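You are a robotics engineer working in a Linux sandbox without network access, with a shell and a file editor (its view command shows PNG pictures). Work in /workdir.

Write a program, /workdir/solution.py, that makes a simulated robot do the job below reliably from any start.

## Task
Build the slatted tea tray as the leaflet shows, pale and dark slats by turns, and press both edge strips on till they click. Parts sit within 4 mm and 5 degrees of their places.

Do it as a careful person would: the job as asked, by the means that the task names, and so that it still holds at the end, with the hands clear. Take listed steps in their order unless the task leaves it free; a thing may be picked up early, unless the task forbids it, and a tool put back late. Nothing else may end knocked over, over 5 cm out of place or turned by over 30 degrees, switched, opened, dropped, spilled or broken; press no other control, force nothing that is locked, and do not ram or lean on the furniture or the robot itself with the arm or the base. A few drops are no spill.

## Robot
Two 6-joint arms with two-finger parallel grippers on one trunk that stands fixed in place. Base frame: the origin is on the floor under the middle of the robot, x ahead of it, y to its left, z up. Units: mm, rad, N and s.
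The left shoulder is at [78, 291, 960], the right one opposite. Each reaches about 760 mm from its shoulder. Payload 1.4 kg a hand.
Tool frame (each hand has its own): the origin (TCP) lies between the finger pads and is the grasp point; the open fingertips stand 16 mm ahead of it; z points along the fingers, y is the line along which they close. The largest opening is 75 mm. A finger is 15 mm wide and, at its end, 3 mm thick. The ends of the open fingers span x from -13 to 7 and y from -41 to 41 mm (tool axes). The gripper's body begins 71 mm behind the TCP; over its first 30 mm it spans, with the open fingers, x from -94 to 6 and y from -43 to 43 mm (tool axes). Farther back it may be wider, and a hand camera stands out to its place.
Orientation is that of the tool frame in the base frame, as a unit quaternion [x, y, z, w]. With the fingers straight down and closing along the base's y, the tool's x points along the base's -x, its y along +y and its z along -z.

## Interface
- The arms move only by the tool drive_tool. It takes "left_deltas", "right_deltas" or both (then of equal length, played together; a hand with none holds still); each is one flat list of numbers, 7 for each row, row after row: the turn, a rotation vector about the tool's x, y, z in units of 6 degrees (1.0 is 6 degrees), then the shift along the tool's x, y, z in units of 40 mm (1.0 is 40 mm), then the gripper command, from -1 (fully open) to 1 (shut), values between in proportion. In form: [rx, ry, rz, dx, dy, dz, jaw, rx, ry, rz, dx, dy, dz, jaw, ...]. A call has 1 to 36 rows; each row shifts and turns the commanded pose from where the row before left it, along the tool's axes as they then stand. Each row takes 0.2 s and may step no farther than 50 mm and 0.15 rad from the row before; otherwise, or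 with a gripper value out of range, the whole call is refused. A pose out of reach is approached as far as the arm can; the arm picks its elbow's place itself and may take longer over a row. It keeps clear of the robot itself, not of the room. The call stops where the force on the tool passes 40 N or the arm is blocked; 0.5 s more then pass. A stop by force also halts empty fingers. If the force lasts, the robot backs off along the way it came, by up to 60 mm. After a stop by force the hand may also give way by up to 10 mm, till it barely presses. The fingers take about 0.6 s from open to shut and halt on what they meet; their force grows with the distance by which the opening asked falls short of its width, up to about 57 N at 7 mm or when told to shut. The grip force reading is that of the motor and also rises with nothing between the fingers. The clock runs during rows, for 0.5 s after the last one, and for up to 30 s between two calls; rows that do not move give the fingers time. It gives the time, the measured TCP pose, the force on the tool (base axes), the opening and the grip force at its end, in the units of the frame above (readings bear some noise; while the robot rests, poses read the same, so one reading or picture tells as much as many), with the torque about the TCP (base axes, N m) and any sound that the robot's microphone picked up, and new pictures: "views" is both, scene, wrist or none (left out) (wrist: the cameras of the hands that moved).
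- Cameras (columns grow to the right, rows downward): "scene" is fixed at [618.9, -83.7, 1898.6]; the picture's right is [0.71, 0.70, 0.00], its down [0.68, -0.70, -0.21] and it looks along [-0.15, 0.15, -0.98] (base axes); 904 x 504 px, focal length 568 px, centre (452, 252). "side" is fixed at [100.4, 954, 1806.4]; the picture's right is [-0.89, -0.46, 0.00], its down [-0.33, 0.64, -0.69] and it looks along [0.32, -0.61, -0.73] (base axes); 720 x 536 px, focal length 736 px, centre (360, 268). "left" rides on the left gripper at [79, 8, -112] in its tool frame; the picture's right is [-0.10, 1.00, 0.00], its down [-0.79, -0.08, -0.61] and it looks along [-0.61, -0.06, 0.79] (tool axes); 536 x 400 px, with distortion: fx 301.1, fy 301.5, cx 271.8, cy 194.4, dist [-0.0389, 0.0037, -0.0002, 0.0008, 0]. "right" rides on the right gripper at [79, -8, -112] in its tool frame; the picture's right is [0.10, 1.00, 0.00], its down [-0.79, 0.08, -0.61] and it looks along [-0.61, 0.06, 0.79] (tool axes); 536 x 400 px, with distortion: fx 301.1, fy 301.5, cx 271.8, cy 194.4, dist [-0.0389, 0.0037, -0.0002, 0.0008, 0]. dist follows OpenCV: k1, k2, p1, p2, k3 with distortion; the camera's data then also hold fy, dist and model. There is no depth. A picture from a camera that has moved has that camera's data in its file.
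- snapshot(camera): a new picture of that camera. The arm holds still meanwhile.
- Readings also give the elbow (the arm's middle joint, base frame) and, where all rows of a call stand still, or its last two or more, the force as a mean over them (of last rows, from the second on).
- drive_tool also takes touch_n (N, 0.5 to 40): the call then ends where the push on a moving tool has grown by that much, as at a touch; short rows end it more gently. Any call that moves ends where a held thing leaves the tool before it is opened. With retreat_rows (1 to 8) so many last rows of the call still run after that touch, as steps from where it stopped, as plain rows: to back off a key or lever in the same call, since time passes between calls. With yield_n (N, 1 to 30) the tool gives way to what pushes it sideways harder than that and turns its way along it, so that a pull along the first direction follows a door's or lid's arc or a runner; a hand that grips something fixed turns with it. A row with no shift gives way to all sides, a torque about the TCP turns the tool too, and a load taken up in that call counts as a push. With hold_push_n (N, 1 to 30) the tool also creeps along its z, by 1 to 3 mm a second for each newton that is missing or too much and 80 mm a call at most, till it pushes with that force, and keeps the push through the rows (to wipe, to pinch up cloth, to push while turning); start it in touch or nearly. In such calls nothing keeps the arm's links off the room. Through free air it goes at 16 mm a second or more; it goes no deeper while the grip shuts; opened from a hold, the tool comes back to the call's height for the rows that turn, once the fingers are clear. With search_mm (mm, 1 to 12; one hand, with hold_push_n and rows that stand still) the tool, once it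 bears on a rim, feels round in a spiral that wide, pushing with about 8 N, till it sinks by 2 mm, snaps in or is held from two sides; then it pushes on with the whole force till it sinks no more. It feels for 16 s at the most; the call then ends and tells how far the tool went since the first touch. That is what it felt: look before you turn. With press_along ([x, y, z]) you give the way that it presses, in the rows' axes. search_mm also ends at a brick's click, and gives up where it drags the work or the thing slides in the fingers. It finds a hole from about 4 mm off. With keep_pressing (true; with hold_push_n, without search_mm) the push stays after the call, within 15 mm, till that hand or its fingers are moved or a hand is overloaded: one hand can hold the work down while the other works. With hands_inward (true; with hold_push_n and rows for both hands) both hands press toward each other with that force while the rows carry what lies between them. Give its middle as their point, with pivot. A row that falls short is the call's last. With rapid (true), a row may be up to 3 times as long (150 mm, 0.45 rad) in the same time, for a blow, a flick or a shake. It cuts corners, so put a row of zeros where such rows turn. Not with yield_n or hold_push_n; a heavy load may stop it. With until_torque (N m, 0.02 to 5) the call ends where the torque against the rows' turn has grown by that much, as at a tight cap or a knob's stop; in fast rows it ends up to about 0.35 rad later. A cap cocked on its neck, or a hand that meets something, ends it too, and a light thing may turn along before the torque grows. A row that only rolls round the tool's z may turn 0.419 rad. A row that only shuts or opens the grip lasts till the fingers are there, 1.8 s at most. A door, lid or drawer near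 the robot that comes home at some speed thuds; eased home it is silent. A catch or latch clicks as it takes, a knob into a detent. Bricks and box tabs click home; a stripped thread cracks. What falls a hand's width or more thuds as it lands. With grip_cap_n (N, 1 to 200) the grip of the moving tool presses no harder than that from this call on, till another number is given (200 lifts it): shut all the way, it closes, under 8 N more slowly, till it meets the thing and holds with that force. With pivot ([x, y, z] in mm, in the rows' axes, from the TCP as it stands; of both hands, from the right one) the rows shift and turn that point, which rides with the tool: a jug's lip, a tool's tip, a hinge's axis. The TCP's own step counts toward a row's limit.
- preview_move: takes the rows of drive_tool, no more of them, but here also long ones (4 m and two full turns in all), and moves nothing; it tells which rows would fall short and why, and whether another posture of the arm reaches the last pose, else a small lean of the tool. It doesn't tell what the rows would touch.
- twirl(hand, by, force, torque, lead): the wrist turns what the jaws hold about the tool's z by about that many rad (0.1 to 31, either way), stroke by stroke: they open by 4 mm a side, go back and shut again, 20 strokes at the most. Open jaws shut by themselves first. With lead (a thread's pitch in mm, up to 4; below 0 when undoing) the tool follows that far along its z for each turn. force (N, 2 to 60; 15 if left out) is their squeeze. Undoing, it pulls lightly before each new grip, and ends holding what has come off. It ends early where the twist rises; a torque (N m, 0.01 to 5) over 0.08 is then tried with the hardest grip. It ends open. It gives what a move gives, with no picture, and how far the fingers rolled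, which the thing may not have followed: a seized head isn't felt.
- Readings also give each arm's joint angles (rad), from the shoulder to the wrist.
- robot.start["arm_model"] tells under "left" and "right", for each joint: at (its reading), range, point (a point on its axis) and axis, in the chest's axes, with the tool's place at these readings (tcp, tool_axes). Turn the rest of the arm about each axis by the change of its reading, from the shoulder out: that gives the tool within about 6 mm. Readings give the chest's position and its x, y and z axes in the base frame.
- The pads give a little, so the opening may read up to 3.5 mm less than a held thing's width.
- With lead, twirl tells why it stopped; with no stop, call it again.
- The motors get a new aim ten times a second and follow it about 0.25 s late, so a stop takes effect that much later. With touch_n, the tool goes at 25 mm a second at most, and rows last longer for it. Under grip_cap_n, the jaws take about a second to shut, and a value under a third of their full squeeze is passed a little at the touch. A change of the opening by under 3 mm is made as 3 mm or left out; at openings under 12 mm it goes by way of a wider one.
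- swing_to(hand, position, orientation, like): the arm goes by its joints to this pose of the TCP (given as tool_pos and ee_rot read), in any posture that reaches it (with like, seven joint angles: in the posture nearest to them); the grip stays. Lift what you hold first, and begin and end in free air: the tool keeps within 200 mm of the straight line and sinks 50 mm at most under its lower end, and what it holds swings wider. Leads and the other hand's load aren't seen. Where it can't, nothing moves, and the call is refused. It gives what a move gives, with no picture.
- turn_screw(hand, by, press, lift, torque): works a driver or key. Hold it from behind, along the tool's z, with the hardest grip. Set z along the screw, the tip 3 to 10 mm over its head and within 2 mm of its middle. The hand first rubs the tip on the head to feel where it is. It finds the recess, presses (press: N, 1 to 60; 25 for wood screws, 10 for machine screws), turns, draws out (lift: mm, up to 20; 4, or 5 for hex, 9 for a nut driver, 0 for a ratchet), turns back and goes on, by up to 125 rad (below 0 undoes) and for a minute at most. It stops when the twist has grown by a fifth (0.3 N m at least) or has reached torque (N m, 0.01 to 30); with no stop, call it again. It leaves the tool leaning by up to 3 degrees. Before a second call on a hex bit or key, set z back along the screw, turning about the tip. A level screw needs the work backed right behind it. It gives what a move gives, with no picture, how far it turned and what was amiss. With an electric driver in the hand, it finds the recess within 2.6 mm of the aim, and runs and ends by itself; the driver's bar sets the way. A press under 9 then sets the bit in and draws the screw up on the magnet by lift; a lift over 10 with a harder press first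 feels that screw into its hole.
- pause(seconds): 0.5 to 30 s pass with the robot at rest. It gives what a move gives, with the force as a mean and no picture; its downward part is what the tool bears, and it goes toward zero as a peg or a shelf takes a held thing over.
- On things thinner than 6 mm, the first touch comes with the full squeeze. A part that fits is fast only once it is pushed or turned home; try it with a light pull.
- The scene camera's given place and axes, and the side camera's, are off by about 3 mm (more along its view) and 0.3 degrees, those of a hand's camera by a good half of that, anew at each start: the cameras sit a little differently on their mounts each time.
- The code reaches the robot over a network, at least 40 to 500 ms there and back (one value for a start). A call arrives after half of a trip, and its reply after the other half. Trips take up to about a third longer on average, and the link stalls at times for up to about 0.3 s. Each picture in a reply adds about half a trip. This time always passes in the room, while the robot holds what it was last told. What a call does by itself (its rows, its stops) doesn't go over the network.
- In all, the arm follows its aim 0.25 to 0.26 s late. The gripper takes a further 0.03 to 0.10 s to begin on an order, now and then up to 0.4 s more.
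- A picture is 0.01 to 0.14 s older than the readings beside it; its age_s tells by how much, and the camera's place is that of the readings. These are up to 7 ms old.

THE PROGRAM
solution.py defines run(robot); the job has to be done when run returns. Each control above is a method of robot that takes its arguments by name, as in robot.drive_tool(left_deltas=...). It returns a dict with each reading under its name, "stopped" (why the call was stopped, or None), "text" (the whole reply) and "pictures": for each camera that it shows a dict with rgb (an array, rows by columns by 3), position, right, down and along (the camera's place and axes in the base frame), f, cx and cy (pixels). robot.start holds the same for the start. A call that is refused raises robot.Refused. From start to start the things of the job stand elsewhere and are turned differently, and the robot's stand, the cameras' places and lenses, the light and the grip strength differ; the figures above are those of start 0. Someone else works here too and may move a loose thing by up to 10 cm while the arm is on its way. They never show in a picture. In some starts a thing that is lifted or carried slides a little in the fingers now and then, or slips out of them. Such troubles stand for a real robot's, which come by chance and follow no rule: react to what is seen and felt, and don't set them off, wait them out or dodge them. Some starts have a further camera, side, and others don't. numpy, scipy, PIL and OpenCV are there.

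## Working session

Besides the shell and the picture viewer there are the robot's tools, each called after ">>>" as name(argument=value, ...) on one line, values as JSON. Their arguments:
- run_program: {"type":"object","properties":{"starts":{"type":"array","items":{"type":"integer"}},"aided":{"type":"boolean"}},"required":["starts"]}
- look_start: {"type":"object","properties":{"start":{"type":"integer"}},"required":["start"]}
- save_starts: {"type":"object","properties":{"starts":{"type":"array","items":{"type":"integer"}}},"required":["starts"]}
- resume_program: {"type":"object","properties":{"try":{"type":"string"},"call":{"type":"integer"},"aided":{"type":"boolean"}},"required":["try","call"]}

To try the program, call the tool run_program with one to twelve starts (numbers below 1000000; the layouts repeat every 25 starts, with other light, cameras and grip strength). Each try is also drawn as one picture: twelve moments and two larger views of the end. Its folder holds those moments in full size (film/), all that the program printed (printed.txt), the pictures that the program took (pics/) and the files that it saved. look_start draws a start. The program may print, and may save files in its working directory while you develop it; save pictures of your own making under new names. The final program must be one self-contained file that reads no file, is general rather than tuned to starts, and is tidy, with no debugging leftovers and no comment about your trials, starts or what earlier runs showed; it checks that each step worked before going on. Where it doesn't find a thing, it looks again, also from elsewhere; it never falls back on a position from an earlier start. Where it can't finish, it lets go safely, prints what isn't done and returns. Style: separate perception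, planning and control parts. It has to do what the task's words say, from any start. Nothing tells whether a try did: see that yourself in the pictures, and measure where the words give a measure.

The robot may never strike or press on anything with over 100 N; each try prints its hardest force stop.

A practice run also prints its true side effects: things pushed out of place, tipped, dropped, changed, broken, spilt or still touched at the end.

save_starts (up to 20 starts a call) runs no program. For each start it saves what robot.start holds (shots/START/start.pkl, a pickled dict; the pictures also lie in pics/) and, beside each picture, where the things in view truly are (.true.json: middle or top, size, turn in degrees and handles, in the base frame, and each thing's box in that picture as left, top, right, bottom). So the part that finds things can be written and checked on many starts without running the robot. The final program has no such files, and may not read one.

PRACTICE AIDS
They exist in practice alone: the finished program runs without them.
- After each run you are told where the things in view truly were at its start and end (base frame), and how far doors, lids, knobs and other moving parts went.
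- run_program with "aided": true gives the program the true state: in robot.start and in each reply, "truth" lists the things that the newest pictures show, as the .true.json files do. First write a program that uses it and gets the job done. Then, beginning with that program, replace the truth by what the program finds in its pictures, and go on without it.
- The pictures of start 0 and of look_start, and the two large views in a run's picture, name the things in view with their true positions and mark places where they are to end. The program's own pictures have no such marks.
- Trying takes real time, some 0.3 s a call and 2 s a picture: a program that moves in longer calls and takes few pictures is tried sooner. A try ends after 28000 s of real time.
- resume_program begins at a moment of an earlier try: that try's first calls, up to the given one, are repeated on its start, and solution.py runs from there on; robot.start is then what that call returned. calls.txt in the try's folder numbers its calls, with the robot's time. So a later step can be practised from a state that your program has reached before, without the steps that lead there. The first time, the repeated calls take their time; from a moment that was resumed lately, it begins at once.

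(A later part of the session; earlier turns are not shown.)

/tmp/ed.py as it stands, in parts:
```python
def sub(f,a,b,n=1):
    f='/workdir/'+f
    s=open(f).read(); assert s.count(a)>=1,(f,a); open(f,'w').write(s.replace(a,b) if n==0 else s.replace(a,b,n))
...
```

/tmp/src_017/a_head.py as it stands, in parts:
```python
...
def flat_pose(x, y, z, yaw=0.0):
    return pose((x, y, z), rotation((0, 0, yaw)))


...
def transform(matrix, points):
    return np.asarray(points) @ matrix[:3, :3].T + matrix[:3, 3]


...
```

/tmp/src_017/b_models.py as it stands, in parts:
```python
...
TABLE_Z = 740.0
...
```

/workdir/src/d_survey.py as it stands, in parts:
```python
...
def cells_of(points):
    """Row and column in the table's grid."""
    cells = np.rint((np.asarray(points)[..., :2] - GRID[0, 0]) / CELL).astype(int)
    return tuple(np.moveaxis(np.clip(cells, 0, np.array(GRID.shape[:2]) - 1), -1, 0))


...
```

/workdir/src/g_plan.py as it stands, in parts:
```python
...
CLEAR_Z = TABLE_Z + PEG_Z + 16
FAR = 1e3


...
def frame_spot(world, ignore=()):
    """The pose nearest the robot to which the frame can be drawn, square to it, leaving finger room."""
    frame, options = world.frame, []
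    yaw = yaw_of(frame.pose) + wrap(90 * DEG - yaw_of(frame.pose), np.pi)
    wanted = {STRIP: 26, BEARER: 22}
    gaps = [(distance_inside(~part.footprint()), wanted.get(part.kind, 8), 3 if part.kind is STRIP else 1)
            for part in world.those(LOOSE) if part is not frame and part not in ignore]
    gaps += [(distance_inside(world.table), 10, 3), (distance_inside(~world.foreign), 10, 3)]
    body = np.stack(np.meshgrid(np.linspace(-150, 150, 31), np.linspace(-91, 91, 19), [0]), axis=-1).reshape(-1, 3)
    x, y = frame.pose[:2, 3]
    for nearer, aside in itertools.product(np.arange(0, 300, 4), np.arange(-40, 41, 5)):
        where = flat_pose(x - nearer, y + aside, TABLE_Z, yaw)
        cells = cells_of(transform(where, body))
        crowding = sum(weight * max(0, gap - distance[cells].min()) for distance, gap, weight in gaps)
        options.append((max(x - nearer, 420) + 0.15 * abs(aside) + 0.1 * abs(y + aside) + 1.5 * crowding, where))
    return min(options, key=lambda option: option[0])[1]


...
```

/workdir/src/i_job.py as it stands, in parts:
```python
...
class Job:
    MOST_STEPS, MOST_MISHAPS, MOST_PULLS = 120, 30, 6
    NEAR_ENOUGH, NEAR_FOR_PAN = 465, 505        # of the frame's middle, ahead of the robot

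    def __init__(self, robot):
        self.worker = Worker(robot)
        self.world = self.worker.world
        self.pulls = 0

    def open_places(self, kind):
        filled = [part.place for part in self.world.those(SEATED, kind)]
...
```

```bash
cd /workdir && cat src/a_head.py src/b_models.py src/f_world.py
```

```text
"""Builds the slatted tea tray with two arms.

Parts of this file: geometry, the kit's and the robot's models, perception, planning, control
and the job itself. Lengths are in mm and poses are 4 x 4 matrices in the base frame.
"""
import functools
import itertools
from dataclasses import dataclass

import cv2
import numpy as np
from scipy.spatial import ConvexHull
from scipy.spatial.transform import Rotation

# ======================================================================================
# Geometry
# ======================================================================================

DEG = np.pi / 180
UP = np.array([0.0, 0.0, 1.0])


def rotation(vector):
    return cv2.Rodrigues(np.asarray(vector, float))[0]


def rotation_vector(matrix):
    return Rotation.from_matrix(matrix).as_rotvec()


def pose(position=(0, 0, 0), axes=None):
    matrix = np.eye(4)
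    matrix[:3, 3] = position
    if axes is not None:
        matrix[:3, :3] = axes
    return matrix


def flat_pose(x, y, z, yaw=0.0):
    return pose((x, y, z), rotation((0, 0, yaw)))


def inverse(matrix):
    return pose(-matrix[:3, :3].T @ matrix[:3, 3], matrix[:3, :3].T)


def transform(matrix, points):
    return np.asarray(points) @ matrix[:3, :3].T + matrix[:3, 3]


def step_pose(step):
    """The pose for six numbers: a shift and a rotation vector."""
    return pose(step[:3], rotation(step[3:]))


def step_between(start, end):
    """The shift and rotation vector from one pose to another, in the first one's axes."""
    relative = inverse(start) @ end
    return np.r_[relative[:3, 3], rotation_vector(relative[:3, :3])]


def shifted(matrix, shift):
    return pose(matrix[:3, 3] + shift, matrix[:3, :3])


def blend(start, end, share):
    return start @ step_pose(step_between(start, end) * share)


def yaw_of(matrix):
    return np.arctan2(matrix[1, 0], matrix[0, 0])


def wrap(angle, period=2 * np.pi):
    return (angle + period / 2) % period - period / 2


def unit(vectors):
    return vectors / np.maximum(np.linalg.norm(vectors, axis=-1, keepdims=True), 1e-9)


def spread(shift, turn_deg):
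    """Six standard deviations, from those of the shift and of the turn."""
    return np.r_[np.ones(3) * shift, np.ones(3) * turn_deg * DEG]


class Solid:
    """A convex piece of one material."""

    def __init__(self, corners, material):
        self.corners = np.asarray(corners, float)
        self.material = material
        self.hull = ConvexHull(self.corners)
        self.planes = np.unique(np.round(self.hull.equations, 5) + 0.0, axis=0)

    def depth(self, points):
        """Roughly how far the points lie outside; below zero inside."""
        return (points @ self.planes[:, :3].T + self.planes[:, 3]).max(axis=-1)

    def edges(self):
        """Each edge's two ends and the normals of its two faces."""
        normals = self.hull.equations[:, :3]
        for face, corners in enumerate(self.hull.simplices):
            for k, other in enumerate(self.hull.neighbors[face]):
                if face < other and normals[face] @ normals[other] < 0.999:
                    start, end = self.corners[np.delete(corners, k)]
                    yield start, end, normals[face], normals[other]

    def hit(self, origin, rays):
        """Where rays from one origin enter (inf for a miss), and the normal there."""
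        slope = rays @ self.planes[:, :3].T
        slope[np.abs(slope) < 1e-9] = 1e-9
        reach = -(self.planes[:, :3] @ origin + self.planes[:, 3]) / slope
        entries = np.where(slope < 0, reach, -np.inf)
        face, entry = entries.argmax(axis=1), entries.max(axis=1)
        leave = np.where(slope > 0, reach, np.inf).min(axis=1)
        return np.where((entry < leave) & (entry > 0), entry, np.inf), self.planes[face, :3]


def box(xs, ys, zs, material):
    return Solid(list(itertools.product(xs, ys, zs)), material)


def ring(x, y, z, radius, count):
    angles = (np.arange(count) + 0.5) * 2 * np.pi / count
    return np.c_[x + radius * np.cos(angles), y + radius * np.sin(angles), np.full(count, z)]


class Shape:
    """A union of solids, with points along its edges that can be sought in pictures."""

    def __init__(self, solids, spacing=None):
        self.solids = solids
        corners = np.vstack([solid.corners for solid in solids])
        self.low, self.high = corners.min(axis=0), corners.max(axis=0)
        self.bounds = box(*zip(self.low - 0.1, self.high + 0.1), None)
        self.points = np.zeros((0, 3))
        if spacing:
            self._sample_edges(spacing)

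    def _sample_edges(self, spacing):
        found = []
        for solid in self.solids:
            for start, end, first, second in solid.edges():
                length = np.linalg.norm(end - start)
                if length < 1.0:
                    continue
                count = int(np.ceil(length / spacing))
                along = (end - start) / length
                points = start + np.outer((np.arange(count) + 0.5) / count, end - start)
                bare = np.ones(count, bool)
                for normal, other in ((first, second), (second, first)):
                    probes = points + 0.1 * (normal - unit(other - normal * (other @ normal)))
                    for neighbour in self.solids:
                        if neighbour is not solid and neighbour.material == solid.material:
                            bare &= neighbour.depth(probes) > 0
                found += [np.r_[point, along * length / count, first, second] for point in points[bare]]
        found = np.array(found)
        self.points, self.tangents, self.first_faces, self.second_faces = np.split(found, 4, axis=1)

    def depth(self, points):
        return np.min([solid.depth(points) for solid in self.solids], axis=0)


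# ======================================================================================
# Models of the kit. A part's origin is the middle of its underside, x runs along it.
# ======================================================================================

TABLE, PALE, DARK, WALNUT, BLACK, BRASS, HOLE, OTHER = range(8)
COLOURS = np.array([(215, 207, 185), (222, 178, 108), (140, 85, 58), (112, 74, 62), (52, 52, 57),
                    (165, 122, 35), (35, 22, 16), (58, 58, 58)], float)
SIDES = (-1, 1)

TABLE_Z = 740.0
FEET_Z, FLOOR_Z, POCKET_Z, WALL_Z, PEG_Z = 3.2, 12.0, 35.5, 60.6, 70.2
INNER_X, INNER_Y = 136.4, 71.2
POCKET_Y, POCKET_HALF, POCKET_END = 40.0, 6.7, 144.4
PEG_X, PEG_Y = 120.0, 76.0
NOTCH_PITCH, NOTCH_HALF, NOTCH_Z = 37.0, 12.6, 12.8


def both_ways(half):
    return -half, half


def frame_shape():
    solids = [box(both_ways(150), both_ways(91), (FEET_Z, FLOOR_Z), WALNUT)]
    inner, outer = POCKET_Y - POCKET_HALF, POCKET_Y + POCKET_HALF
    for side in SIDES:
        solids += [box(both_ways(150), (side * INNER_Y, side * 91), (FLOOR_Z, WALL_Z), WALNUT),
                   box((side * INNER_X, side * 150), both_ways(INNER_Y), (FLOOR_Z, POCKET_Z), WALNUT),
                   box((side * POCKET_END, side * 150), both_ways(INNER_Y), (POCKET_Z, WALL_Z), WALNUT)]
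        solids += [box((side * INNER_X, side * POCKET_END), span, (POCKET_Z, WALL_Z), WALNUT)
                   for span in ((-INNER_Y, -outer), both_ways(inner), (outer, INNER_Y))]
        for end in SIDES:
            rings = [ring(end * PEG_X, side * PEG_Y, z, radius, 8)
                     for z, radius in ((WALL_Z, 3.0), (WALL_Z + 6.5, 3.0), (PEG_Z, 1.5))]
            solids.append(Solid(np.vstack(rings), BRASS))
    return Shape(solids, 4.0)


def pan_shape():
    """A black tub with a rib for a handle. Only its outer edges show."""
    corners = [(end * (134 - inset - a), side * (69 - inset - b), z) for end in SIDES for side in SIDES
               for inset, z in ((5, 0), (-0.2, 21.5)) for a, b in ((0, 7), (2, 2), (7, 0))]
    return Shape([Solid(corners, BLACK)], 4.0)


def bearer_shape():
    solids = [box(both_ways(143), both_ways(6), (0, NOTCH_Z), PALE)]
    for tooth in range(-4, 4):
        start, end = tooth * NOTCH_PITCH + NOTCH_HALF, (tooth + 1) * NOTCH_PITCH - NOTCH_HALF
        foot = (start if tooth > -4 else -143, end if tooth < 3 else 143)
        top = (start + 1.8 if tooth > -4 else -143, end - 1.8 if tooth < 3 else 143)
        solids.append(Solid([(x, side * 6, z) for side in SIDES
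                             for span, z in ((foot, NOTCH_Z), (foot, 18), (top, 20.3)) for x in span], PALE))
    return Shape(solids, 3.0)


def slat_shape(material):
    return Shape([box(both_ways(69.5), both_ways(12), (0, 12), material)], 3.0)


def strip_shape():
    holes = [Solid(np.vstack([ring(end * PEG_X, 0, z, 3.8, 10) for z in (-0.05, 12.05)]), HOLE) for end in SIDES]
    return Shape([box(both_ways(150), both_ways(15), (0, 12), WALNUT)] + holes, 4.0)


@dataclass(eq=False)
class Kind:
    """One sort of part: its shape, how it is held and where it goes in the frame."""

    name: str
    shape: Shape
    count: int
    grip_width: float = 0.0
    grip_range: float = 0.0     # how far from the middle it may be held
    tips_z: float = 0.5         # of the fingertips over its underside
    most_pitch: float = 30 * DEG
    bearing: float = 0.0        # from its middle to the two points that have to find their way in
    entry_z: float = WALL_Z     # of its underside in the frame, where these may catch
    end_room: float = 2.4       # how far it may be shifted lengthwise to let one end in first
    rest_z: float = 0.0         # over its place, where it lies when let go
    leeway: float = 3.7         # how much higher it may seem, and still be in
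    places: tuple = ()

    @property
    def size(self):
        return self.shape.high - self.shape.low

    @property
    def material(self):
        return self.shape.solids[0].material


def slat_kind(name, material, notches):
    places = tuple(flat_pose(notch * NOTCH_PITCH, 0, POCKET_Z + NOTCH_Z, 90 * DEG) for notch in notches)
    return Kind(name, slat_shape(material), len(places), 24, 20, bearing=69.5, places=places)


FRAME = Kind("frame", frame_shape(), 1)
PAN = Kind("drip pan", pan_shape(), 1, 10, 24, tips_z=3, most_pitch=25 * DEG, bearing=134, entry_z=WALL_Z - 19.5,
           leeway=14, places=(flat_pose(0, 0, FLOOR_Z),))
BEARER = Kind("bearer", bearer_shape(), 2, 12, 56, bearing=143, end_room=2.0, leeway=7,
              places=tuple(flat_pose(0, side * POCKET_Y, POCKET_Z) for side in SIDES))
PALE_SLAT = slat_kind("pale slat", PALE, (-3, -1, 1, 3))
DARK_SLAT = slat_kind("dark slat", DARK, (-2, 0, 2))
STRIP = Kind("edge strip", strip_shape(), 2, 30, 60, bearing=PEG_X, entry_z=PEG_Z, end_room=0, rest_z=1.2, leeway=4,
             places=tuple(flat_pose(0, side * PEG_Y, WALL_Z) for side in SIDES))
KINDS = (FRAME, PAN, STRIP, BEARER, PALE_SLAT, DARK_SLAT)
LEAFLET_ORDER = (PAN, BEARER, PALE_SLAT, DARK_SLAT, STRIP)


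# ======================================================================================
# Models of the hand, in the tool frame
# ======================================================================================

TIP = np.array([0.0, 0.0, 16.0])
FINGER_SECTIONS = ((16, -8, 7, 3), (-15, -26, 7, 7.5), (-55, -54, 7, 23), (-72, -66, 7, 23))


def finger_shape(side, margin):
    """A finger whose pad lies in the plane y = 0. A section is its z, back, front and thickness."""
    rims = [[(x, side * y, z + margin) for x in (back - margin, front + margin) for y in (-margin, thick + margin)]
            for z, back, front, thick in FINGER_SECTIONS]
    return Shape([Solid(lower + upper, OTHER) for lower, upper in zip(rims, rims[1:])])


FINGERS = {side: finger_shape(side, 1.2) for side in SIDES}
PALM = Shape([box((-95, 8), both_ways(44), (-105, -62), OTHER), box((-78, -10), both_ways(34), (-200, -105), OTHER)])
CAMERA_MOUNT = Shape([box((62, 108), both_ways(24), (-146, -103), OTHER),
                      box((-10, 80), both_ways(14), (-160, -128), OTHER)])


BODY_POINTS = np.array([*itertools.product(np.linspace(-94, 8, 6), np.linspace(-43, 43, 5), (-71, -101)),
                        *((x, y, z) for x, z in ((68, -120), (90, -104), (108, -127)) for y in (-20, 0, 20))])


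@functools.lru_cache(None)
def hand_points(opening):
    """Points all over the hand's surface, to test its clearance."""
    rims = np.array([[(x, side * (opening / 2 + y), z) for side in SIDES for x in np.linspace(back, front, 4)
                      for y in (0, thick)] for z, back, front, thick in FINGER_SECTIONS])
    return np.vstack([np.linspace(lower, upper, 5).reshape(-1, 3) for lower, upper in zip(rims, rims[1:])]
                     + [BODY_POINTS])


DOWN = np.diag([-1.0, 1.0, -1.0])


def hand_axes(yaw, pitch=0.0, roll=0.0):
    """Fingers down and closing across the yaw; the pitch leans them along it, the roll to its left."""
    return rotation((0, 0, yaw)) @ rotation((roll, 0, 0)) @ rotation((0, -pitch, 0)) @ DOWN


def hand_angles(axes):
    yaw, roll, back = Rotation.from_matrix(axes @ DOWN).as_euler("ZXY")
    return yaw, -back, roll


# ======================================================================================
# Perception: what is known of the parts and the hands
# ======================================================================================

LOST, LOOSE, HELD, SEATED = "lost", "loose", "held", "seated"


def lying(shift, turn_deg):
    """The spread of a part that lies flat."""
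    return spread((shift, shift, 0.05), (0.02, 0.02, turn_deg))


USUAL_SPREAD = {LOOSE: lying(0.8, 0.5), HELD: spread((0.4, 0.1, 0.3), (0.2, 0.4, 0.1)),
                SEATED: spread((0.6, 0.4, 0.3), (0.4, 0.2, 0.2))}
NEW_GRIP_SPREAD = spread((1.2, 1.2, 0.8), (1.0, 1.0, 0.6))
SLID_GRIP_SPREAD = spread((4.0, 0.3, 4.0), (0.6, 4.0, 0.3))


class Part(Body):
    def __init__(self, kind):
        super().__init__(kind.shape, Node(pose()))
        self.kind, self.state, self.sigma = kind, LOST, None
        self.place = None           # its number among the kind's places, once it is seated
        self.match = None           # the share of its edges found in the last look, if it was in view
        self.maybe_unmoved = False  # it is lost, but no picture has shown it gone
        self.clicked = False

    def put(self, state, where, sigma, parent=None):
        self.state, self.sigma, self.node.parent = state, sigma, parent
        self.node.expect(where if parent is None else inverse(parent.pose) @ where, sigma)

    def lose(self):
        """It is no longer known where the part is; its pose is where it was last."""
        self.maybe_unmoved, self.place = self.state == LOOSE, None
        self.put(LOST, self.pose, None)

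    def footprint(self, where=None):
        return fill_hull(transform(self.pose if where is None else where, self.shape.bounds.corners))


class Hand:
    def __init__(self, name, start):
        self.name, self.side = name, 1 if name == "left" else -1
        self.kinematics = Kinematics(start["arm_model"][name], np.array(start["chest position"]))
        reading = self.reading_in(start)
        self.calibration = Calibration(self.kinematics, reading)
        self.opening = start[name + "_opening"]
        self.node = Node(reading)
        self.mount = inverse(reading) @ camera_pose(start["pictures"][name])
        self.camera = Node(self.mount, parent=self.node)
        self.load, self.grip_is_new = None, False

    def reading_in(self, reply):
        return pose(reply[self.name + "_tool_pos"], Rotation.from_quat(reply[self.name + "_ee_rot"]).as_matrix())

    def note(self, reading):
        self.calibration.follow(reading)
        self.node.local = self.calibration.true_pose(reading)

    @property
    def reading(self):
        return self.calibration.reading

    @property
    def pose(self):
        return self.node.pose

    def take_load(self, part):
        """The fingers have shut on a part, which they centre and square."""
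        held = inverse(self.pose) @ part.pose
        along, across = unit(held[:3, 0] * (1, 0, 1)), np.array([0, np.sign(held[1, 1]), 0])
        held = pose(held[:3, 3] * (1, 0, 1), np.c_[along, across, np.cross(along, across)])
        part.put(HELD, self.pose @ held, NEW_GRIP_SPREAD, self.node)
        self.load, self.grip_is_new = part, True

    def drop_load(self):
        self.load.lose()
        self.load = None

    def _move_tool(self, shift):
        """The fingers lie by this shift from where they were thought to, as seen from the camera."""
        for node in [self.camera] + ([self.load.node] if self.load else []):
            node.local = pose(-shift) @ node.local
        self.calibration.move_tool(shift)
        self.note(self.reading)

    def centre_on_load(self):
        """A held part lies midway between the pads, which tells how far aside the camera truly sits."""
        aside = inverse(self.load.node.local)[1, 3] * -self.load.node.local[1, 1]
        self._move_tool(np.array([0, 0.6 * aside, 0]))
        self.grip_is_new = False

    def tips_height(self):
        return transform(self.pose, hand_points(0))[:, 2].min() - TABLE_Z

    def tips_on_table(self):
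        """The fingertips touch the table, which tells how far ahead of the camera they truly are."""
        self._move_tool(np.array([0, 0, 0.6 * np.clip(self.tips_height() + 0.7, -3, 3)]))

    def room(self, tool):
        """How much reach the arm has to spare at a true pose."""
        return self.kinematics.solve(self.calibration.reading_for(tool, 2))[1]


class World:
    LEAST_POINTS = 14
    GOOD_MATCH = 0.55

    def __init__(self, start):
        self.hands = [Hand(name, start) for name in ("left", "right")]
        self.parts = [Part(kind) for kind in KINDS for _ in range(kind.count)]
        self.frame = self.parts[0]
        self.cameras = {name: Node(camera_pose(picture), spread((3, 3, 5), 0.3))
                        for name, picture in start["pictures"].items() if name in ("scene", "side")}
        self.overview = self.table = self.ground = None
        self.foreign = np.ones(GRID.shape[:2], bool)

    def those(self, state, kind=None):
        return [part for part in self.parts if part.state == state and kind in (None, part.kind)]

    def known(self):
        unknown = (LOST, SEATED) if self.frame.state == LOST else (LOST,)
        return [part for part in self.parts if part.state not in unknown]

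    def _screens(self, viewer):
        return [body for hand in self.hands for body in hand_bodies(hand.node, hand.opening, hand is viewer)]

    def fixed_view(self, name, picture):
        return View(picture, self.cameras[name], self._screens(None), self.ground)

    def hand_view(self, hand, picture):
        return View(picture, hand.camera, self._screens(hand), self.ground)

    def free_distance(self, ignore=(), reserved=False):
        """For each cell of the table, the distance to the nearest thing on it or reserved cell."""
        taken = self.foreign | reserved
        for part in self.those(LOOSE):
            if part not in ignore:
                taken |= part.footprint()
        return distance_inside(~taken)

    def survey(self, views):
        """Notes which parts the views show gone, and then seeks all lost parts in them."""
        for view in views if self.known() else ():
            top = self._aligned(view)
            for part in self.parts:
                if (part.state == LOOSE or part.state == LOST and part.maybe_unmoved) and top.shows_gone(part):
                    part.lose()
                    part.maybe_unmoved = False
        self.seek(views)

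    def seek(self, views):
        for view in views:
            if view.node is self.cameras["scene"]:
                self.overview = TopView(view)
                self.table = self.overview.table_top() if self.table is None else self.table
            if self.those(LOST):
                self._find_lost(self._aligned(view))
            self._map_table()

    def _aligned(self, view):
        """The view from above, with a fixed camera's place corrected by the parts that are known."""
        if view.node.parent is None:
            fit([view], self.known(), self.known(), [view.node], ((9, 6), (4, 2)))
        return TopView(view)

    def _find_lost(self, top):
        fresh = []
        for kind in KINDS:
            lost = self.those(LOST, kind)
            materials = (WALNUT, PALE, BLACK) if kind is FRAME and self.those(SEATED) else (kind.material,)
            for part, where in zip(lost, top.find(kind, len(lost), self.known(), self.table, materials) if lost else ()):
                yaw = yaw_of(part.pose) + wrap(yaw_of(where) - yaw_of(part.pose), np.pi)
                part.put(LOOSE, flat_pose(*where[:3, 3], yaw), lying(5, 3))
                fresh.append(part)
        if fresh:
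            fit([top.view], self.known(), self.known(), [part.node for part in fresh], ((6, 4), (3, 2)))
        for part in fresh:
            part.sigma = lying(2, 1.5)

    def _map_table(self):
        """What the last overview shows on the table besides the kit's parts is foreign."""
        top = self.overview
        explained = np.any([grown(top.silhouette(part, 0.0), 12) for part in self.known()] + [top.bare], axis=0)
        self.foreign &= grown(distance_inside(~explained & (distance_inside(self.table) > 12)) > 5, 8)
        self.ground = (distance_inside(self.table) > 6) & ~self.foreign

    def trust_unmoved(self):
        """Parts that are found nowhere else, and that no view shows gone, still lie where they lay."""
        for part in self.those(LOST):
            if part.maybe_unmoved:
                part.put(LOOSE, part.pose, lying(3, 2))

    def look(self, pictures, lengthwise=None):
        """Fits the hands and the parts to the hand cameras' pictures. Tells whether they fitted."""
        parts = self.known()
        for part in parts:
            part.node.expect(part.node.local, part.sigma)
        views = {hand: self.hand_view(hand, picture) for hand, picture in pictures.items()}
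        for hand in views:
            hand.calibration.expect(hand.node)
        for hand, view in views.items():
            self._aim_roughly(hand, view)
        nodes = [hand.node for hand in views] + [part.node for part in parts]
        outlines = fit(views.values(), parts, parts, nodes, ((10, 6), (4, 2.5)))
        if lengthwise:
            shift = length_search(lengthwise, [each for each in outlines if each.body is lengthwise], 16)
            if shift:
                lengthwise.node.expect(lengthwise.node.local @ pose((shift, 0, 0)), lengthwise.sigma)
        for hand in views:
            if hand.load:
                self._follow_slide(hand.load, views.values())
        outlines = fit(views.values(), parts, parts, nodes, ((2.5, 2),))
        return self._accept(views, outlines)

    def _follow_slide(self, part, views):
        """Moves a held part in the plane of the pads, if the pictures clearly fit better that way."""
        node = part.node
        prior, grip = node.mean, node.local

        def trial(start, sigma, reaches):
            node.expect(start, sigma)
            return self._match(fit(views, [part], self.known(), [node], reaches)) or 0.0, node.local

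        match = trial(grip, part.sigma, ((2,),))[0]
        pads, trials = pose(TIP * 0.7), []
        for turn, out in itertools.product(sorted(range(-28, 29, 4), key=abs), (0, 6)) if match < 0.7 else ():
            start = pads @ step_pose(np.array([0, 0, out, 0, turn * DEG, 0])) @ inverse(pads) @ grip
            trials.append(trial(start, SLID_GRIP_SPREAD, ((12, 8), (5, 2))))
        best, slid = max(trials, key=lambda each: each[0], default=(0.0, None))
        if best > max(match + 0.15, self.GOOD_MATCH):
            node.expect(slid, NEW_GRIP_SPREAD)
        else:
            node.expect(prior, part.sigma)
            node.local = grip

    def _aim_roughly(self, hand, view):
        """Turns a hand whose pose is still vague till the picture roughly fits."""
        sigma = np.sqrt(np.diag(hand.node.covariance))
        reach = min(2.5 * np.hypot(sigma[:3].max() / 170, sigma[3:].max()), 10 * DEG)
        parts = self.known()
        outlines = outlines_of([view], [part for part in parts if part.state != HELD], parts)
        if reach > 2 * DEG and sum(map(len, outlines)) > self.LEAST_POINTS:
            steps = int(min(2.5 * sigma[3:].max() / (2 * DEG), 3))
            turn = slide_search(view, outlines, reach, np.arange(-steps, steps + 1) * 2 * DEG)
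            hand.node.local = hand.camera.pose @ turn @ inverse(hand.camera.local)

    def _match(self, outlines):
        found, count = sum((outline.support() for outline in outlines), np.zeros(2))
        return found / count if count >= self.LEAST_POINTS else None

    def _accept(self, views, outlines):
        fitted = True
        for hand, view in views.items():
            match = self._match([each for each in outlines if each.view is view and each.body.state != HELD])
            if match is not None and match > 0.45:
                hand.calibration.learn(hand.node)
            else:
                hand.node.local, fitted = hand.node.mean, False
        for part in self.known():
            part.match = self._match([outline for outline in outlines if outline.body is part])
            if fitted and self.sees(part):
                seen = np.sqrt(np.diag(part.node.covariance))
                part.sigma = np.maximum(seen, USUAL_SPREAD[part.state])
            else:
                part.node.local = part.node.mean
        for hand in views:
            if fitted and hand.load and hand.grip_is_new and self.sees(hand.load):
                hand.centre_on_load()
        return fitted

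    def sees(self, part):
        return part.match is not None and part.match > self.GOOD_MATCH
```

```bash
cd /workdir && cat dev/dry.py; cat src/h_control.py; cat src/d_survey.py
```

```text
exec(open('/workdir/dev/replay.py').read().split("if __name__")[0])
_p=lambda *a:None
sys.path.insert(0,'/workdir/dev'); from lay import things
from multiprocessing import Pool
NAME={'frame':'tea tray frame','bearer':'notched bearer'}
def world_for(s):
    if s<12:
        r=Rec('018_start%d/'%s if 0 else '018_start%d'%s); r.dir='/workdir/runs/018_start%d'%s
        st,_,end=pickle.load(open(r.dir+'/looks.pkl','rb')); job=Job(type('R',(),{'start':st})); load_world(job.world,end); return job
    st=pickle.load(open('/workdir/shots/%d/start.pkl'%s,'rb')); job=Job(type('R',(),{'start':st})); w=job.world
    w.survey([w.fixed_view(c,st['pictures'][c]) for c in w.cameras])
    T=things(s); got=[]
    for p in w.parts:
        for t in T:
            c=np.array(t['centre'][:2])
            if t['name']==NAME.get(p.kind.name,p.kind.name) and all(np.linalg.norm(c-g)>8 for g in got):
                got.append(c); p.put(LOOSE,flat_pose(*c,740,t.get('yaw',0)*DEG),lying(1,1)); break
    pan=w.parts[1].pose; edge=GRID[...,1][w.table].min()
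    w.table=(GRID[...,0]>(340 if s==20 else 295))&(GRID[...,1]>edge)
    w.foreign&=((GRID[...,0]>w.frame.pose[0,3]+115)&(GRID[...,1]>w.frame.pose[1,3]-190))|(GRID[...,1]>pan[1,3]+90)
    w.foreign|=(GRID[...,1]>pan[1,3]+110)
    return job
def dry(s):
    job=world_for(s); w=job.world; k=job.worker; log=[]; t0=time.time(); ims=[]
    def draw():
        im=np.full(GRID.shape[:2]+(3,),60,np.uint8); im[w.table]=(200,200,200); im[w.foreign]=(150,100,100)
        for p in w.those(LOOSE): im[p.footprint()]=COLOURS[p.kind.material][::-1]
        im=im[:200,90:470][::-1,::-1].copy(); cv2.putText(im,'%d'%s,(3,14),0,0.5,(0,255,255)); ims.append(im)
    def carry(t):
        g=t.take.grasp; n=t.part.kind.name; n={'edge strip':'S','drip pan':'PAN','bearer':'B','pale slat':'p','dark slat':'d'}[n]
        r=min(g.hand.room(t.take.tool),g.hand.room(t.leave.tool))
        log.append('%s%s%s'%(n,'>(%d,%d|%d)'%(*t.leave.where[:2,3],yaw_of(t.leave.where)/DEG) if t.place is None else t.place,'' if r>20 and g.pitch<26*DEG else '[p%d r%d]'%(g.pitch/DEG+.1,r)))
        if t.place is None: t.part.put(LOOSE,t.leave.where,lying(1,1))
        else: t.part.put(SEATED,t.leave.where,lying(1,1),w.frame.node); t.part.place=t.place
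    def pull(goal):
        if plan_pull(w,goal) is None: raise Mishap('no pull')
        log.append('PULL(%d,%d)'%tuple(goal[:2,3])); w.frame.put(LOOSE,shifted(goal,(4,0,0)),lying(1,1)); draw()
    def hook(p):
        push=plan_hook(w,p)
        if push is None: raise Mishap('no hook')
        log.append('hook%.1f'%push.cost); p.put(LOOSE,shifted(p.pose,push.shift*0.85),lying(1,1))
    def press(p): p.clicked=True
    k.carry_out,k.pull_frame,k.hook,k.press_strip=carry,pull,hook,press
    draw()
    try:
        for _ in range(40):
            if not job.step(): break
    except Mishap as e: log.append('!!'+str(e))
    return '%d: %s (%.0fs)'%(s,' '.join(log),time.time()-t0),ims[-1]
S=[int(a) for a in sys.argv[1:]] or range(25)
with Pool(4) as P: R=P.map(dry,S,1)
for l,_ in R: print(l)
ims=[i for _,i in R]; ims+=[ims[0]*0]*(-len(ims)%5)
cv2.imwrite('/tmp/lay.png',np.vstack([np.hstack(ims[k:k+5]) for k in range(0,len(ims),5)]))


# ======================================================================================
# Control: moving one arm
# ======================================================================================

class Mishap(Exception):
    """A step did not turn out as it should."""


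def eased(count):
    """Shares of a way, for a move that starts and ends gently."""
    shares = np.arange(1, count + 1) / count
    return shares * shares * (3 - 2 * shares)


def miss_between(actual, wanted):
    """The shift and the turn, in base axes, from one pose to another."""
    return np.r_[wanted[:3, 3] - actual[:3, 3], rotation_vector(wanted[:3, :3] @ actual[:3, :3].T)]


def nudged(matrix, miss):
    return pose(matrix[:3, 3] + miss[:3], rotation(miss[3:]) @ matrix[:3, :3])


class Arm:
    """Moves a hand to true poses. The trim makes up for what friction and load keep it short by."""

    def __init__(self, robot, hand):
        self.robot, self.hand = robot, hand
        self.command, self.trim, self.jaw = hand.reading, np.zeros(6), -1.0
        self.force, self.heard = np.zeros(3), ""

    def drive(self, commands, rests=0):
        """Sends the commanded pose through these, and then rests so many rows."""
        rows = []
        for command in commands:
            step = step_between(self.command, command)
            count = int(max(np.linalg.norm(step[:3]) / 46, np.linalg.norm(step[3:]) / 0.14)) + 1
            for _ in range(count):
                step = step_between(self.command, command) / count
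                rows.append([*step[3:] / (6 * DEG), *step[:3] / 40, self.jaw])
                self.command, count = self.command @ step_pose(step), count - 1
        rows += [[0] * 6 + [self.jaw]] * rests
        self.heard = ""
        for first in range(0, len(rows), 36):
            deltas = [float(number) for row in rows[first:first + 36] for number in row]
            try:
                self._check(self.robot.drive_tool(**{self.hand.name + "_deltas": deltas}, views="none"))
            except self.robot.Refused as refusal:
                self.command = self.hand.reading
                raise Mishap(f"{self.hand.name} arm: {refusal}") from refusal

    def _check(self, reply):
        hand = self.hand
        hand.note(hand.reading_in(reply))
        hand.opening, self.force = reply[hand.name + "_opening"], np.array(reply[hand.name + "_wrist_force"])
        self.heard += str(reply.get("heard") or "")
        trouble = reply["stopped"] or ("out of reach" if "out of reach" in reply["text"] else None)
        if trouble:
            self.command, self.trim = hand.reading, np.zeros(6)
        if hand.load and ("left the tool" in reply["text"] or hand.opening < hand.load.kind.grip_width - 5):
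            trouble = f"the {hand.load.kind.name} slipped out"
            hand.drop_load()
        if trouble:
            raise Mishap(f"{hand.name} arm: {trouble}")

    def set_opening(self, opening):
        """The fingers go there with the next move."""
        self.jaw = float(np.clip(1 - opening / 37.5, -1, 1))

    def open_to(self, opening):
        self.set_opening(opening)
        self.drive([], rests=3)

    def _reachable(self, command, room=0.5):
        command = self.hand.kinematics.within_reach(command, room)
        if command is None:
            raise Mishap(f"the {self.hand.name} arm cannot reach")
        return command

    def _command_for(self, tool):
        return self._reachable(nudged(self.hand.calibration.reading_for(tool), self.trim))

    def _line(self, start, end, pace):
        step = step_between(start, end)
        count = int(np.ceil(max(np.linalg.norm(step[:3]) / pace, np.linalg.norm(step[3:]) / 0.06, 1)))
        return [self._reachable(blend(start, end, share)) for share in eased(count + (count > 1))]

    def slide(self, tool, pace=12.0, rests=0):
        """Goes in a straight line, at so many mm a row."""
        self.drive(self._line(self.command, self._command_for(tool), pace), rests)

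    def _raised(self, tool):
        """The pose, lifted if need be till the hand and its load clear all that is on the table."""
        points = hand_points(0)
        if self.hand.load:
            points = np.vstack([points, transform(self.hand.load.node.local, self.hand.load.shape.bounds.corners)])
        return shifted(tool, max(0, CLEAR_Z - transform(tool, points)[:, 2].min()) * UP)

    def rise(self):
        self.slide(self._raised(self.hand.pose), pace=16)

    def travel(self, tool):
        """Rises, and swings over to a pose, or to over it if it lies low."""
        kinematics, calibration = self.hand.kinematics, self.hand.calibration
        commands = []
        if self._raised(self.hand.pose)[2, 3] > self.hand.pose[2, 3] + 4:
            commands = self._line(self.command, self._command_for(self._raised(self.hand.pose)), 16)
        self.trim = np.zeros(6)
        goal = kinematics.within_reach(calibration.reading_for(self._raised(tool)), 7)
        if goal is None:
            raise Mishap(f"the {self.hand.name} arm cannot reach")
        start, end = kinematics.polar(commands[-1] if commands else self.command), kinematics.polar(goal)
        way = np.abs(end - start)
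        count = int(max(np.linalg.norm(way[:3] * (500, 1, 1)) / 28, np.linalg.norm(way[3:]) / 0.085)) + 3
        room = min(0.5, kinematics.solve(self.command)[1] - 1)
        commands += [self._reachable(kinematics.from_polar(*(start + share * (end - start))), room)
                     for share in eased(count)]
        self.drive(commands, rests=1)
        miss = miss_between(self.hand.reading, self.command)
        if np.linalg.norm(miss[:3]) > 11 or np.linalg.norm(miss[3:]) > 2 * DEG:
            self.command = self.hand.reading

    def settle(self, tool, shift=1.0, turn=0.4 * DEG, tries=4, upright=2.0, gain=0.8):
        """Trims the command till the hand is at the pose. Height and tilt count less by upright."""
        for attempt in range(tries + 1):
            miss = miss_between(self.hand.pose, tool)
            weighed = miss / (1, 1, upright, upright, upright, 1)
            if np.linalg.norm(weighed[:3]) < shift and np.linalg.norm(weighed[3:]) < turn:
                return True
            if attempt < tries:
                self.drive(self._line(self.command, self._reachable(nudged(self.command, gain * miss)), 10))
                self.trim = miss_between(self.hand.calibration.reading_for(tool), self.command)
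        return False

    @property
    def lag(self):
        """How far the hand stands over its command."""
        return self.hand.reading[2, 3] - self.command[2, 3]

    def steer(self, tool):
        """Trims toward a pose that lies no higher than the hand, without ever drawing the command up."""
        miss = 0.7 * miss_between(self.hand.pose, tool)
        miss[2] = min(miss[2] * 1.2, 0)
        self.drive(self._line(self.command, self._reachable(nudged(self.command, miss)), 5))
        self.trim = miss_between(self.hand.reading, self.command)
        self.trim[2] = np.clip(self.trim[2], -4.5, -2)

    def follow(self, tools):
        """Goes through these poses, one a row."""
        self.drive([self._command_for(tool) for tool in tools])

    def ease(self):
        """Takes the push off a hand that has been lowered onto something."""
        self.drive([shifted(self.command, max(0, self.lag - 4) * UP)])

    def relax(self):
        """Brings the command back to where the hand is, so that it stops pushing."""
        self.trim = np.zeros(6)
        self.drive(self._line(self.command, self.hand.reading, 10))

    def picture(self):
        """A picture of the hand's camera, once the arm is still."""
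        hand = self.hand
        for _ in range(4):
            picture = self.robot.snapshot(camera=hand.name)["pictures"][hand.name]
            reading = camera_pose(picture) @ inverse(hand.mount)
            moved = np.linalg.norm((reading - hand.reading)[:3, 3])
            hand.note(reading)
            if moved < 1.0:
                break
        return picture


# ======================================================================================
# Perception: finding parts, and free room, in a picture of the whole table
# ======================================================================================

CELL = 3.0
GRID = np.stack(np.meshgrid(np.arange(220, 920, CELL), np.arange(-680, 760, CELL), indexing="ij"), axis=-1)


def cells_of(points):
    """Row and column in the table's grid."""
    cells = np.rint((np.asarray(points)[..., :2] - GRID[0, 0]) / CELL).astype(int)
    return tuple(np.moveaxis(np.clip(cells, 0, np.array(GRID.shape[:2]) - 1), -1, 0))


def fill_hull(points):
    mask = np.zeros(GRID.shape[:2], np.uint8)
    corners = np.rint((points[:, 1::-1] - GRID[0, 0, ::-1]) / CELL * 16).astype(np.int32)
    return cv2.fillConvexPoly(mask, cv2.convexHull(corners), 1, shift=4) > 0


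def distance_inside(mask):
    """How far each cell lies from the mask's border, in mm."""
    return (cv2.distanceTransform(mask.astype(np.uint8), cv2.DIST_L2, 5) - 0.5) * CELL


def grown(mask, margin):
    return distance_inside(~mask) <= margin


def ramp(values, low, high):
    return np.clip((values - low) / (high - low), 0, 1)


def template(size, yaw, smear):
    """Averaging kernels for a rectangle's inside, surround and ends. Its height smears it sideways."""
    half = np.ceil((np.hypot(*size[:2]) / 2 + np.linalg.norm(smear) + 20) / CELL)
    cells = np.dstack(np.mgrid[-half:half + 1, -half:half + 1]) * CELL
    beyond = np.array([np.abs((cells + share * smear) @ rotation((0, 0, yaw))[:2, :2]) - size[:2] / 2
                       for share in (-0.5, 0, 0.5)])
    outside = beyond.max(axis=-1).min(axis=0)
    kernels = (ramp(outside, 0.5, -2.5) * ramp(outside, -30, -27), ramp(outside, 1.5, 4.5) * ramp(outside, 11, 8),
               ramp(outside, 4, 7) * ramp(outside, 20, 17) * ramp(beyond[1, ..., 1], 0.5, -2.5))
    return [(kernel / kernel.sum()).astype(np.float32) for kernel in kernels]


class TopView:
    """A picture laid out on the table's grid and sorted into materials."""

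    LEAST_SCORE = 0.6

    def __init__(self, view):
        self.view = view
        cells = np.dstack([GRID, np.full(GRID.shape[:2], TABLE_Z)])
        self.open = view.cast(cells.reshape(-1, 3), [])[0].reshape(GRID.shape[:2]) > 0.98
        self.table_colour = self._table_colour()
        self.bare = self.materials(0.0)[TABLE] > 0.5

    def _colours(self, height):
        pixels = self.view.project(np.dstack([GRID, np.full(GRID.shape[:2], TABLE_Z + height)]))
        return self.view.colours(pixels) + 4.0, self.view.contains(pixels) & self.open

    def _table_colour(self):
        """The bare table's colour in each cell, as the light falls."""
        colours, seen = self._colours(0.0)
        logs = np.log(colours)
        middle = seen & (np.abs(GRID - (520, 30)) < (210, 480)).all(axis=-1)
        if middle.sum() < 500:
            return COLOURS[TABLE]
        usual = np.median(logs[middle & (logs[..., 2] >= np.percentile(logs[middle][:, 2], 45))], axis=0)
        x, y = ((GRID - GRID[middle].mean(axis=0)) / 400).transpose(2, 0, 1)
        terms, light = np.stack([np.ones_like(x), x, y, y * y], axis=-1), 0.0
        for tolerance in (0.25, 0.15, 0.12):
            miss = logs - usual - light
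            alike = middle & (np.abs(miss[..., 1]) < tolerance) & (np.abs(miss[..., 0] - miss[..., 2]) < tolerance / 2.5)
            known = terms[alike]
            light = terms @ np.linalg.solve(known.T @ known + 5 * np.eye(4), known.T @ (logs[alike] - usual))
        return np.exp(usual + np.clip(light, -0.5, 0.5))

    def materials(self, height):
        """For each material, how much each cell looks like it at this height over the table."""
        colours, seen = self._colours(height)
        red, light, blue = np.log(colours / self.table_colour).astype(np.float32).transpose(2, 0, 1)
        redder, yellower = cv2.medianBlur(red - light, 3), cv2.medianBlur(light - blue, 3)
        dim = seen * ramp(light, -0.25, -0.45)
        brown = dim * ramp(redder, 0.04, 0.1) * ramp(redder - yellower, 0.0, 0.07)
        return {TABLE: seen * ramp(light, -0.6, -0.45) * ramp(np.abs(yellower - 0.02), 0.085, 0.055)
                * ramp(redder, 0.09, 0.05),
                PALE: seen * ramp(yellower, 0.08, 0.18) * ramp(yellower - redder, -0.03, 0.04),
                DARK: brown * ramp(redder, 0.14, 0.24), WALNUT: brown,
                BLACK: dim * ramp(yellower, 0.0, -0.05) * ramp(redder, 0.06, 0.02)}

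    def silhouette(self, body, height):
        """The cells that a body covers in the picture."""
        origin = self.view.node.pose[:3, 3]
        corners = [solid.corners for solid in body.shape.solids if solid.material != BRASS]
        rays = transform(body.pose, np.vstack(corners)) - origin
        return fill_hull(origin + rays * ((TABLE_Z + height - origin[2]) / np.minimum(rays[:, 2:], -1.0)))

    def shows_gone(self, body):
        """Whether there is bare table where the body should show."""
        return distance_inside(self.silhouette(body, 0.0) & self.bare).max() > 7

    def table_top(self):
        """The cells within the table's outline."""
        core = distance_inside(self.bare) > 8
        _, labels, stats, _ = cv2.connectedComponentsWithStats(core.astype(np.uint8))
        pieces = np.flatnonzero(stats[1:, cv2.CC_STAT_AREA] > 0.15 * stats[1:, cv2.CC_STAT_AREA].max()) + 1
        return fill_hull(GRID[self.bare & grown(np.isin(labels, pieces), 12)])

    def find(self, kind, count, known, table, materials):
        """The likeliest poses for so many parts of a kind, away from the bodies already known."""
        height = min(kind.size[2], WALL_Z)
        maps = self.materials(height / 2)
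        taken = np.zeros(GRID.shape[:2], bool)
        for body in known:
            taken |= self.silhouette(body, height / 2)
        alike = (np.max([maps[material] for material in materials], axis=0) * ~taken).astype(np.float32)
        inside = alike + np.float32(0.4) * taken
        around = (np.maximum(maps[TABLE], 0.7 * taken) * table + 0.7 * ~table * (1 - inside)).astype(np.float32)
        sight = np.array([520, 30, TABLE_Z]) - self.view.node.pose[:3, 3]
        smear = sight[:2] / sight[2] * height * (height > 30)
        yaws = np.linspace(0, np.pi, int(kind.size[0] / 4), endpoint=False)
        scores = np.array([sum(weight * cv2.filter2D(image, -1, kernel) for weight, image, kernel in
                               zip((1, 1, -0.6), (inside, around, alike * table), template(kind.size, yaw, smear))) - 1
                           for yaw in yaws])
        scores *= distance_inside(table) > 6
        found = []
        while len(found) < count and scores.max() > self.LEAST_SCORE:
            turn, row, column = np.unravel_index(scores.argmax(), scores.shape)
            found.append(flat_pose(*GRID[row, column], TABLE_Z, yaws[turn]))
            scores *= ~grown(fill_hull(transform(found[-1], kind.shape.bounds.corners)), 9)
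        return found
```

```bash
cd /workdir && cat src/e_kinematics.py && python3 - <<'E'
import sys; sys.path.insert(0,'/workdir/dev')
from ed import *
sub('src/g_plan.py','''    for nearer, aside in itertools.product(np.arange(0, 300, 4), np.arange(-40, 41, 5)):
        where = flat_pose(x - nearer, y + aside, TABLE_Z, yaw)
        cells = cells_of(transform(where, body))
        crowding = sum(weight * max(0, gap - distance[cells].min()) for distance, gap, weight in gaps)
        options.append((max(x - nearer, 420) + 0.15 * abs(aside) + 0.1 * abs(y + aside) + 1.5 * crowding, where))
''','''    for nearer, aside in itertools.product(np.arange(0, max(x - NEAREST_X, 1), 4), np.arange(-40, 41, 5)):
        way = [flat_pose(x - share * nearer, y + share * aside, TABLE_Z, yaw) for share in (0.5, 1)]
        cells = cells_of([transform(where, body) for where in way])
        crowding = sum(weight * max(0, gap - distance[cells].min()) for distance, gap, weight in gaps)
        options.append((0.15 * abs(aside) + 0.1 * abs(y + aside) + 1.5 * crowding - nearer, way[-1]))
''')
sub('src/g_plan.py','FAR = 1e3\n','NEAREST_X = 418.0       # to which the frame\'s middle is drawn\nFAR = 1e3\n')
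sub('src/i_job.py','NEAR_ENOUGH, NEAR_FOR_PAN = 465, 505 ','NEAR_ENOUGH, NEAR_FOR_PAN = 445, 505 ')
E
dev/b; time OMP_NUM_THREADS=1 python3 dev/dry.py 3 17 7 10 22 2
```

```text
# ======================================================================================
# Planning: an arm's kinematics, and how far its hand truly lies from its readings
# ======================================================================================

def angle_about(axis, start, end):
    return np.arctan2(np.linalg.det([axis, start, end]), start @ end - (axis @ start) * (axis @ end))


class Kinematics:
    """A base swing, three parallel joints and a two-joint wrist, from the robot's own arm model."""

    def __init__(self, model, chest):
        used = [k for k, axis in enumerate(model["axis"]) if np.any(axis)]
        self.at, self.limits = np.array(model["at"])[used], np.array(model["range"])[used]
        self.axes, self.points = unit(np.array(model["axis"])[used]), np.array(model["point"])[used] + chest
        self.rest = pose(np.add(model["tcp"], chest), Rotation.from_matrix(np.transpose(model["tool_axes"])).as_matrix())
        self.wrist = self.points[5] + self.axes[5] * ((self.points[4] - self.points[5]) @ self.axes[5])
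        self.base = self.points[0, :2]
        self.links = np.diff(self.points[1:4], axis=0)
        self.lengths = np.linalg.norm(self.links, axis=1)

    def solve(self, tool):
        """The joint angles for a pose, and the room in mm that the tightest joint has left."""
        base, shoulder, _, wrist_hinge = self.points[:4]
        swing_axis, hinge, _, _, side_axis, roll_axis = self.axes
        move = tool @ inverse(self.rest)
        wrist = transform(move, self.wrist) - base
        swing = angle_about(swing_axis, self.wrist - base, wrist)
        back = rotation(-swing * swing_axis)
        turned = back @ move[:3, :3]
        side = np.arcsin(np.clip(hinge @ turned @ roll_axis, -1, 1)) - np.arcsin(hinge @ roll_axis)
        side *= np.sign(np.linalg.det([hinge, side_axis, roll_axis]))
        sideways = rotation(side * side_axis)
        tilt = angle_about(hinge, sideways @ roll_axis, turned @ roll_axis)
        tilted = rotation(tilt * hinge)
        roll = angle_about(roll_axis, side_axis, (tilted @ sideways).T @ turned @ side_axis)
        span = base + back @ wrist - tilted @ (self.wrist - wrist_hinge) - shoulder
        cosine = (span @ span - self.lengths @ self.lengths) / (2 * self.lengths.prod())
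        bend = np.arccos(np.clip(cosine, -1, 1)) - angle_about(hinge, *self.links)
        lift = angle_about(hinge, self.links[0] + rotation(bend * hinge) @ self.links[1], span)
        joints = wrap(self.at + (swing, lift, bend, tilt - lift - bend, side, roll))
        to_limits = min((joints - self.limits[:, 0]).min(), (self.limits[:, 1] - joints).min())
        return joints, min(self.lengths.sum() - np.linalg.norm(span), 100 * (to_limits - 0.1))

    def frames(self, joints):
        """The joints' axes and points at these angles."""
        move, axes, points = np.eye(4), [], []
        for axis, point, angle in zip(self.axes, self.points, joints - self.at):
            axes.append(move[:3, :3] @ axis)
            points.append(transform(move, point))
            turn = rotation(angle * axis)
            move = move @ pose(point - turn @ point, turn)
        return np.array(axes), np.array(points)

    def polar(self, tool):
        """A pose as heading, radius and height about the arm's base, and the hand's three angles."""
        x, y = tool[:2, 3] - self.base
        heading, (yaw, pitch, roll) = np.arctan2(y, x), hand_angles(tool[:3, :3])
        return np.array([heading, np.hypot(x, y), tool[2, 3], wrap(yaw - heading), pitch, roll])

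    def from_polar(self, heading, radius, z, yaw, pitch=0.0, roll=0.0):
        position = np.r_[self.base + radius * np.array([np.cos(heading), np.sin(heading)]), z]
        return pose(position, hand_axes(heading + yaw, pitch, roll))

    def within_reach(self, tool, room=1.0):
        """The pose itself, or the nearest in or out along the radius that the arm reaches."""
        outward = np.r_[unit(tool[:2, 3] - self.base), 0]
        for shift in sorted(np.arange(-200, 100, 2.0), key=abs):
            if self.solve(shifted(tool, shift * outward))[1] >= room:
                return shifted(tool, shift * outward)
        return None


class Calibration:
    """Learns the true tool pose from the hand camera: a Kalman filter over the arm's faults.

    These are the joints' offsets, scales and play, the seat of the base and of the tool, and a
    remainder that holds only near the place where it was seen.
    """

    REMAINDER = spread(1.0, 0.25)
    PER_LOOK = spread(0.6, 0.15)

    def __init__(self, kinematics, reading):
        self.kinematics, self.reading = kinematics, reading
        sigma = np.r_[np.repeat((2.5, 0.7), 6) * DEG, np.array([0.15, 0.03, 0.08, 0.05, 0.08, 0.1]) * DEG,
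                      spread(10, 1), spread(3, 1.5), self.REMAINDER]
        self.faults, self.covariance = np.zeros(len(sigma)), np.diag(sigma ** 2)
        self.play = np.zeros(6)

    def follow(self, reading):
        """Notes that the arm has moved."""
        turned = self.kinematics.solve(reading)[0] - self.kinematics.solve(self.reading)[0]
        self.play = np.clip(self.play + turned / (0.2 * DEG), -1, 1)
        travel = np.linalg.norm(step_between(self.reading, reading) * np.repeat((1, 200), 3))
        keep = np.ones(len(self.faults))
        keep[-6:] = np.exp(-travel / 300)
        self.faults *= keep
        self.covariance *= np.outer(keep, keep)
        self.covariance[-6:, -6:] += np.diag((1 - keep[-6:] ** 2) * self.REMAINDER ** 2)
        self.reading = reading

    def _effects(self, reading):
        """The step of the tool, in its own axes, for each fault."""
        joints = self.kinematics.solve(reading)[0]
        axes, points = self.kinematics.frames(joints)
        axes, points = np.vstack([axes, np.eye(3)]), np.vstack([points, np.tile(points[0], (3, 1))])
        back = reading[:3, :3]
        turns = np.c_[np.cross(axes, reading[:3, 3] - points) @ back, axes @ back].T
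        return np.c_[turns[:, :6], turns[:, :6] * (joints - (0, 0.7, 1.2, 1.0, 1.57, 0)), turns[:, :6] * self.play,
                     np.r_[back.T, np.zeros((3, 3))], turns[:, 6:], np.eye(6), np.eye(6)]

    def true_pose(self, reading):
        return reading @ step_pose(self._effects(reading) @ self.faults)

    def reading_for(self, true, rounds=3):
        reading = true
        for _ in range(rounds):
            reading = true @ inverse(step_pose(self._effects(reading) @ self.faults))
        return reading

    def move_tool(self, shift):
        self.faults[-12:-9] += shift

    def expect(self, node):
        """Sets the tool's node to what is known before a picture is fitted."""
        self.covariance[-6:, -6:] += np.diag(self.PER_LOOK ** 2)
        effects = self._effects(self.reading)
        node.expect(self.true_pose(self.reading), effects @ self.covariance @ effects.T)

    def learn(self, node):
        effects = self._effects(self.reading)
        gain = self.covariance @ effects.T @ node.information
        self.faults += gain @ (step_between(self.reading, node.local) - effects @ self.faults)
        self.covariance -= gain @ (np.linalg.inv(node.information) - node.covariance) @ gain.T
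2306 lines
3: S>(318,106|-90) PULL(455,96) PAN0 S>(490,418|14) PULL(419,111) B0 B1 p1 p2 p3 p>(400,-86|0) p0 d2 hook0.4 d1 hook2.7 d>(418,-86|0)[p47 r12] d0 S0 !!no hook (67s)
17: S>(322,-87|-90) PULL(457,-87) PAN0 S>(472,238|0) PULL(421,-87) B0 B1 p1 p2 p0 p3 d0[p15 r13] hook0.2 d1 hook3.1 d>(508,-320|0)[p47 r23] d2 S0[p10 r18] hook7.3 !!no hook (61s)
7: S>(316,-59|-90) hook1.6 hook1.6 S>(454,238|14)[p43 r25] PULL(450,-59) PAN0 S>(454,310|14) PULL(418,-59) B0 B1 p1 p2 p3 p0 d0 hook0.2 d1 hook1.2 hook0.3 d2 S0 S1[p30 r14] (79s)
10: S>(364,526|90) PAN0 PULL(419,28) B0 B1 p2 p3 p1 p0[p30 r14] d1 hook0.2 d2 hook0.9 d0[p25 r17] S0 !!no hook (49s)
22: PULL(484,56) PAN0 S>(508,346|0) PULL(420,56) B0 B1 p2 p3 p1 p>(364,-176|-45) p0 d2 hook1.8 d1 hook6.4 hook1.7 hook0.4 d0[p30 r24] S0 !!no hook (22s)
2: S>(346,706|90) PULL(471,83) PAN0 S>(508,382|0) PULL(419,83) B0 B1 p1 p0 p2 p>(400,-122|-15) p3 d0 d1[p30 r9] hook3.0 d>(382,-122|-15)[p47 r17] d2[p15 r19] S1 S0[p30 r57] (26s)
real	1m53.424s
user	2m47.598s
sys	0m1.113s
```

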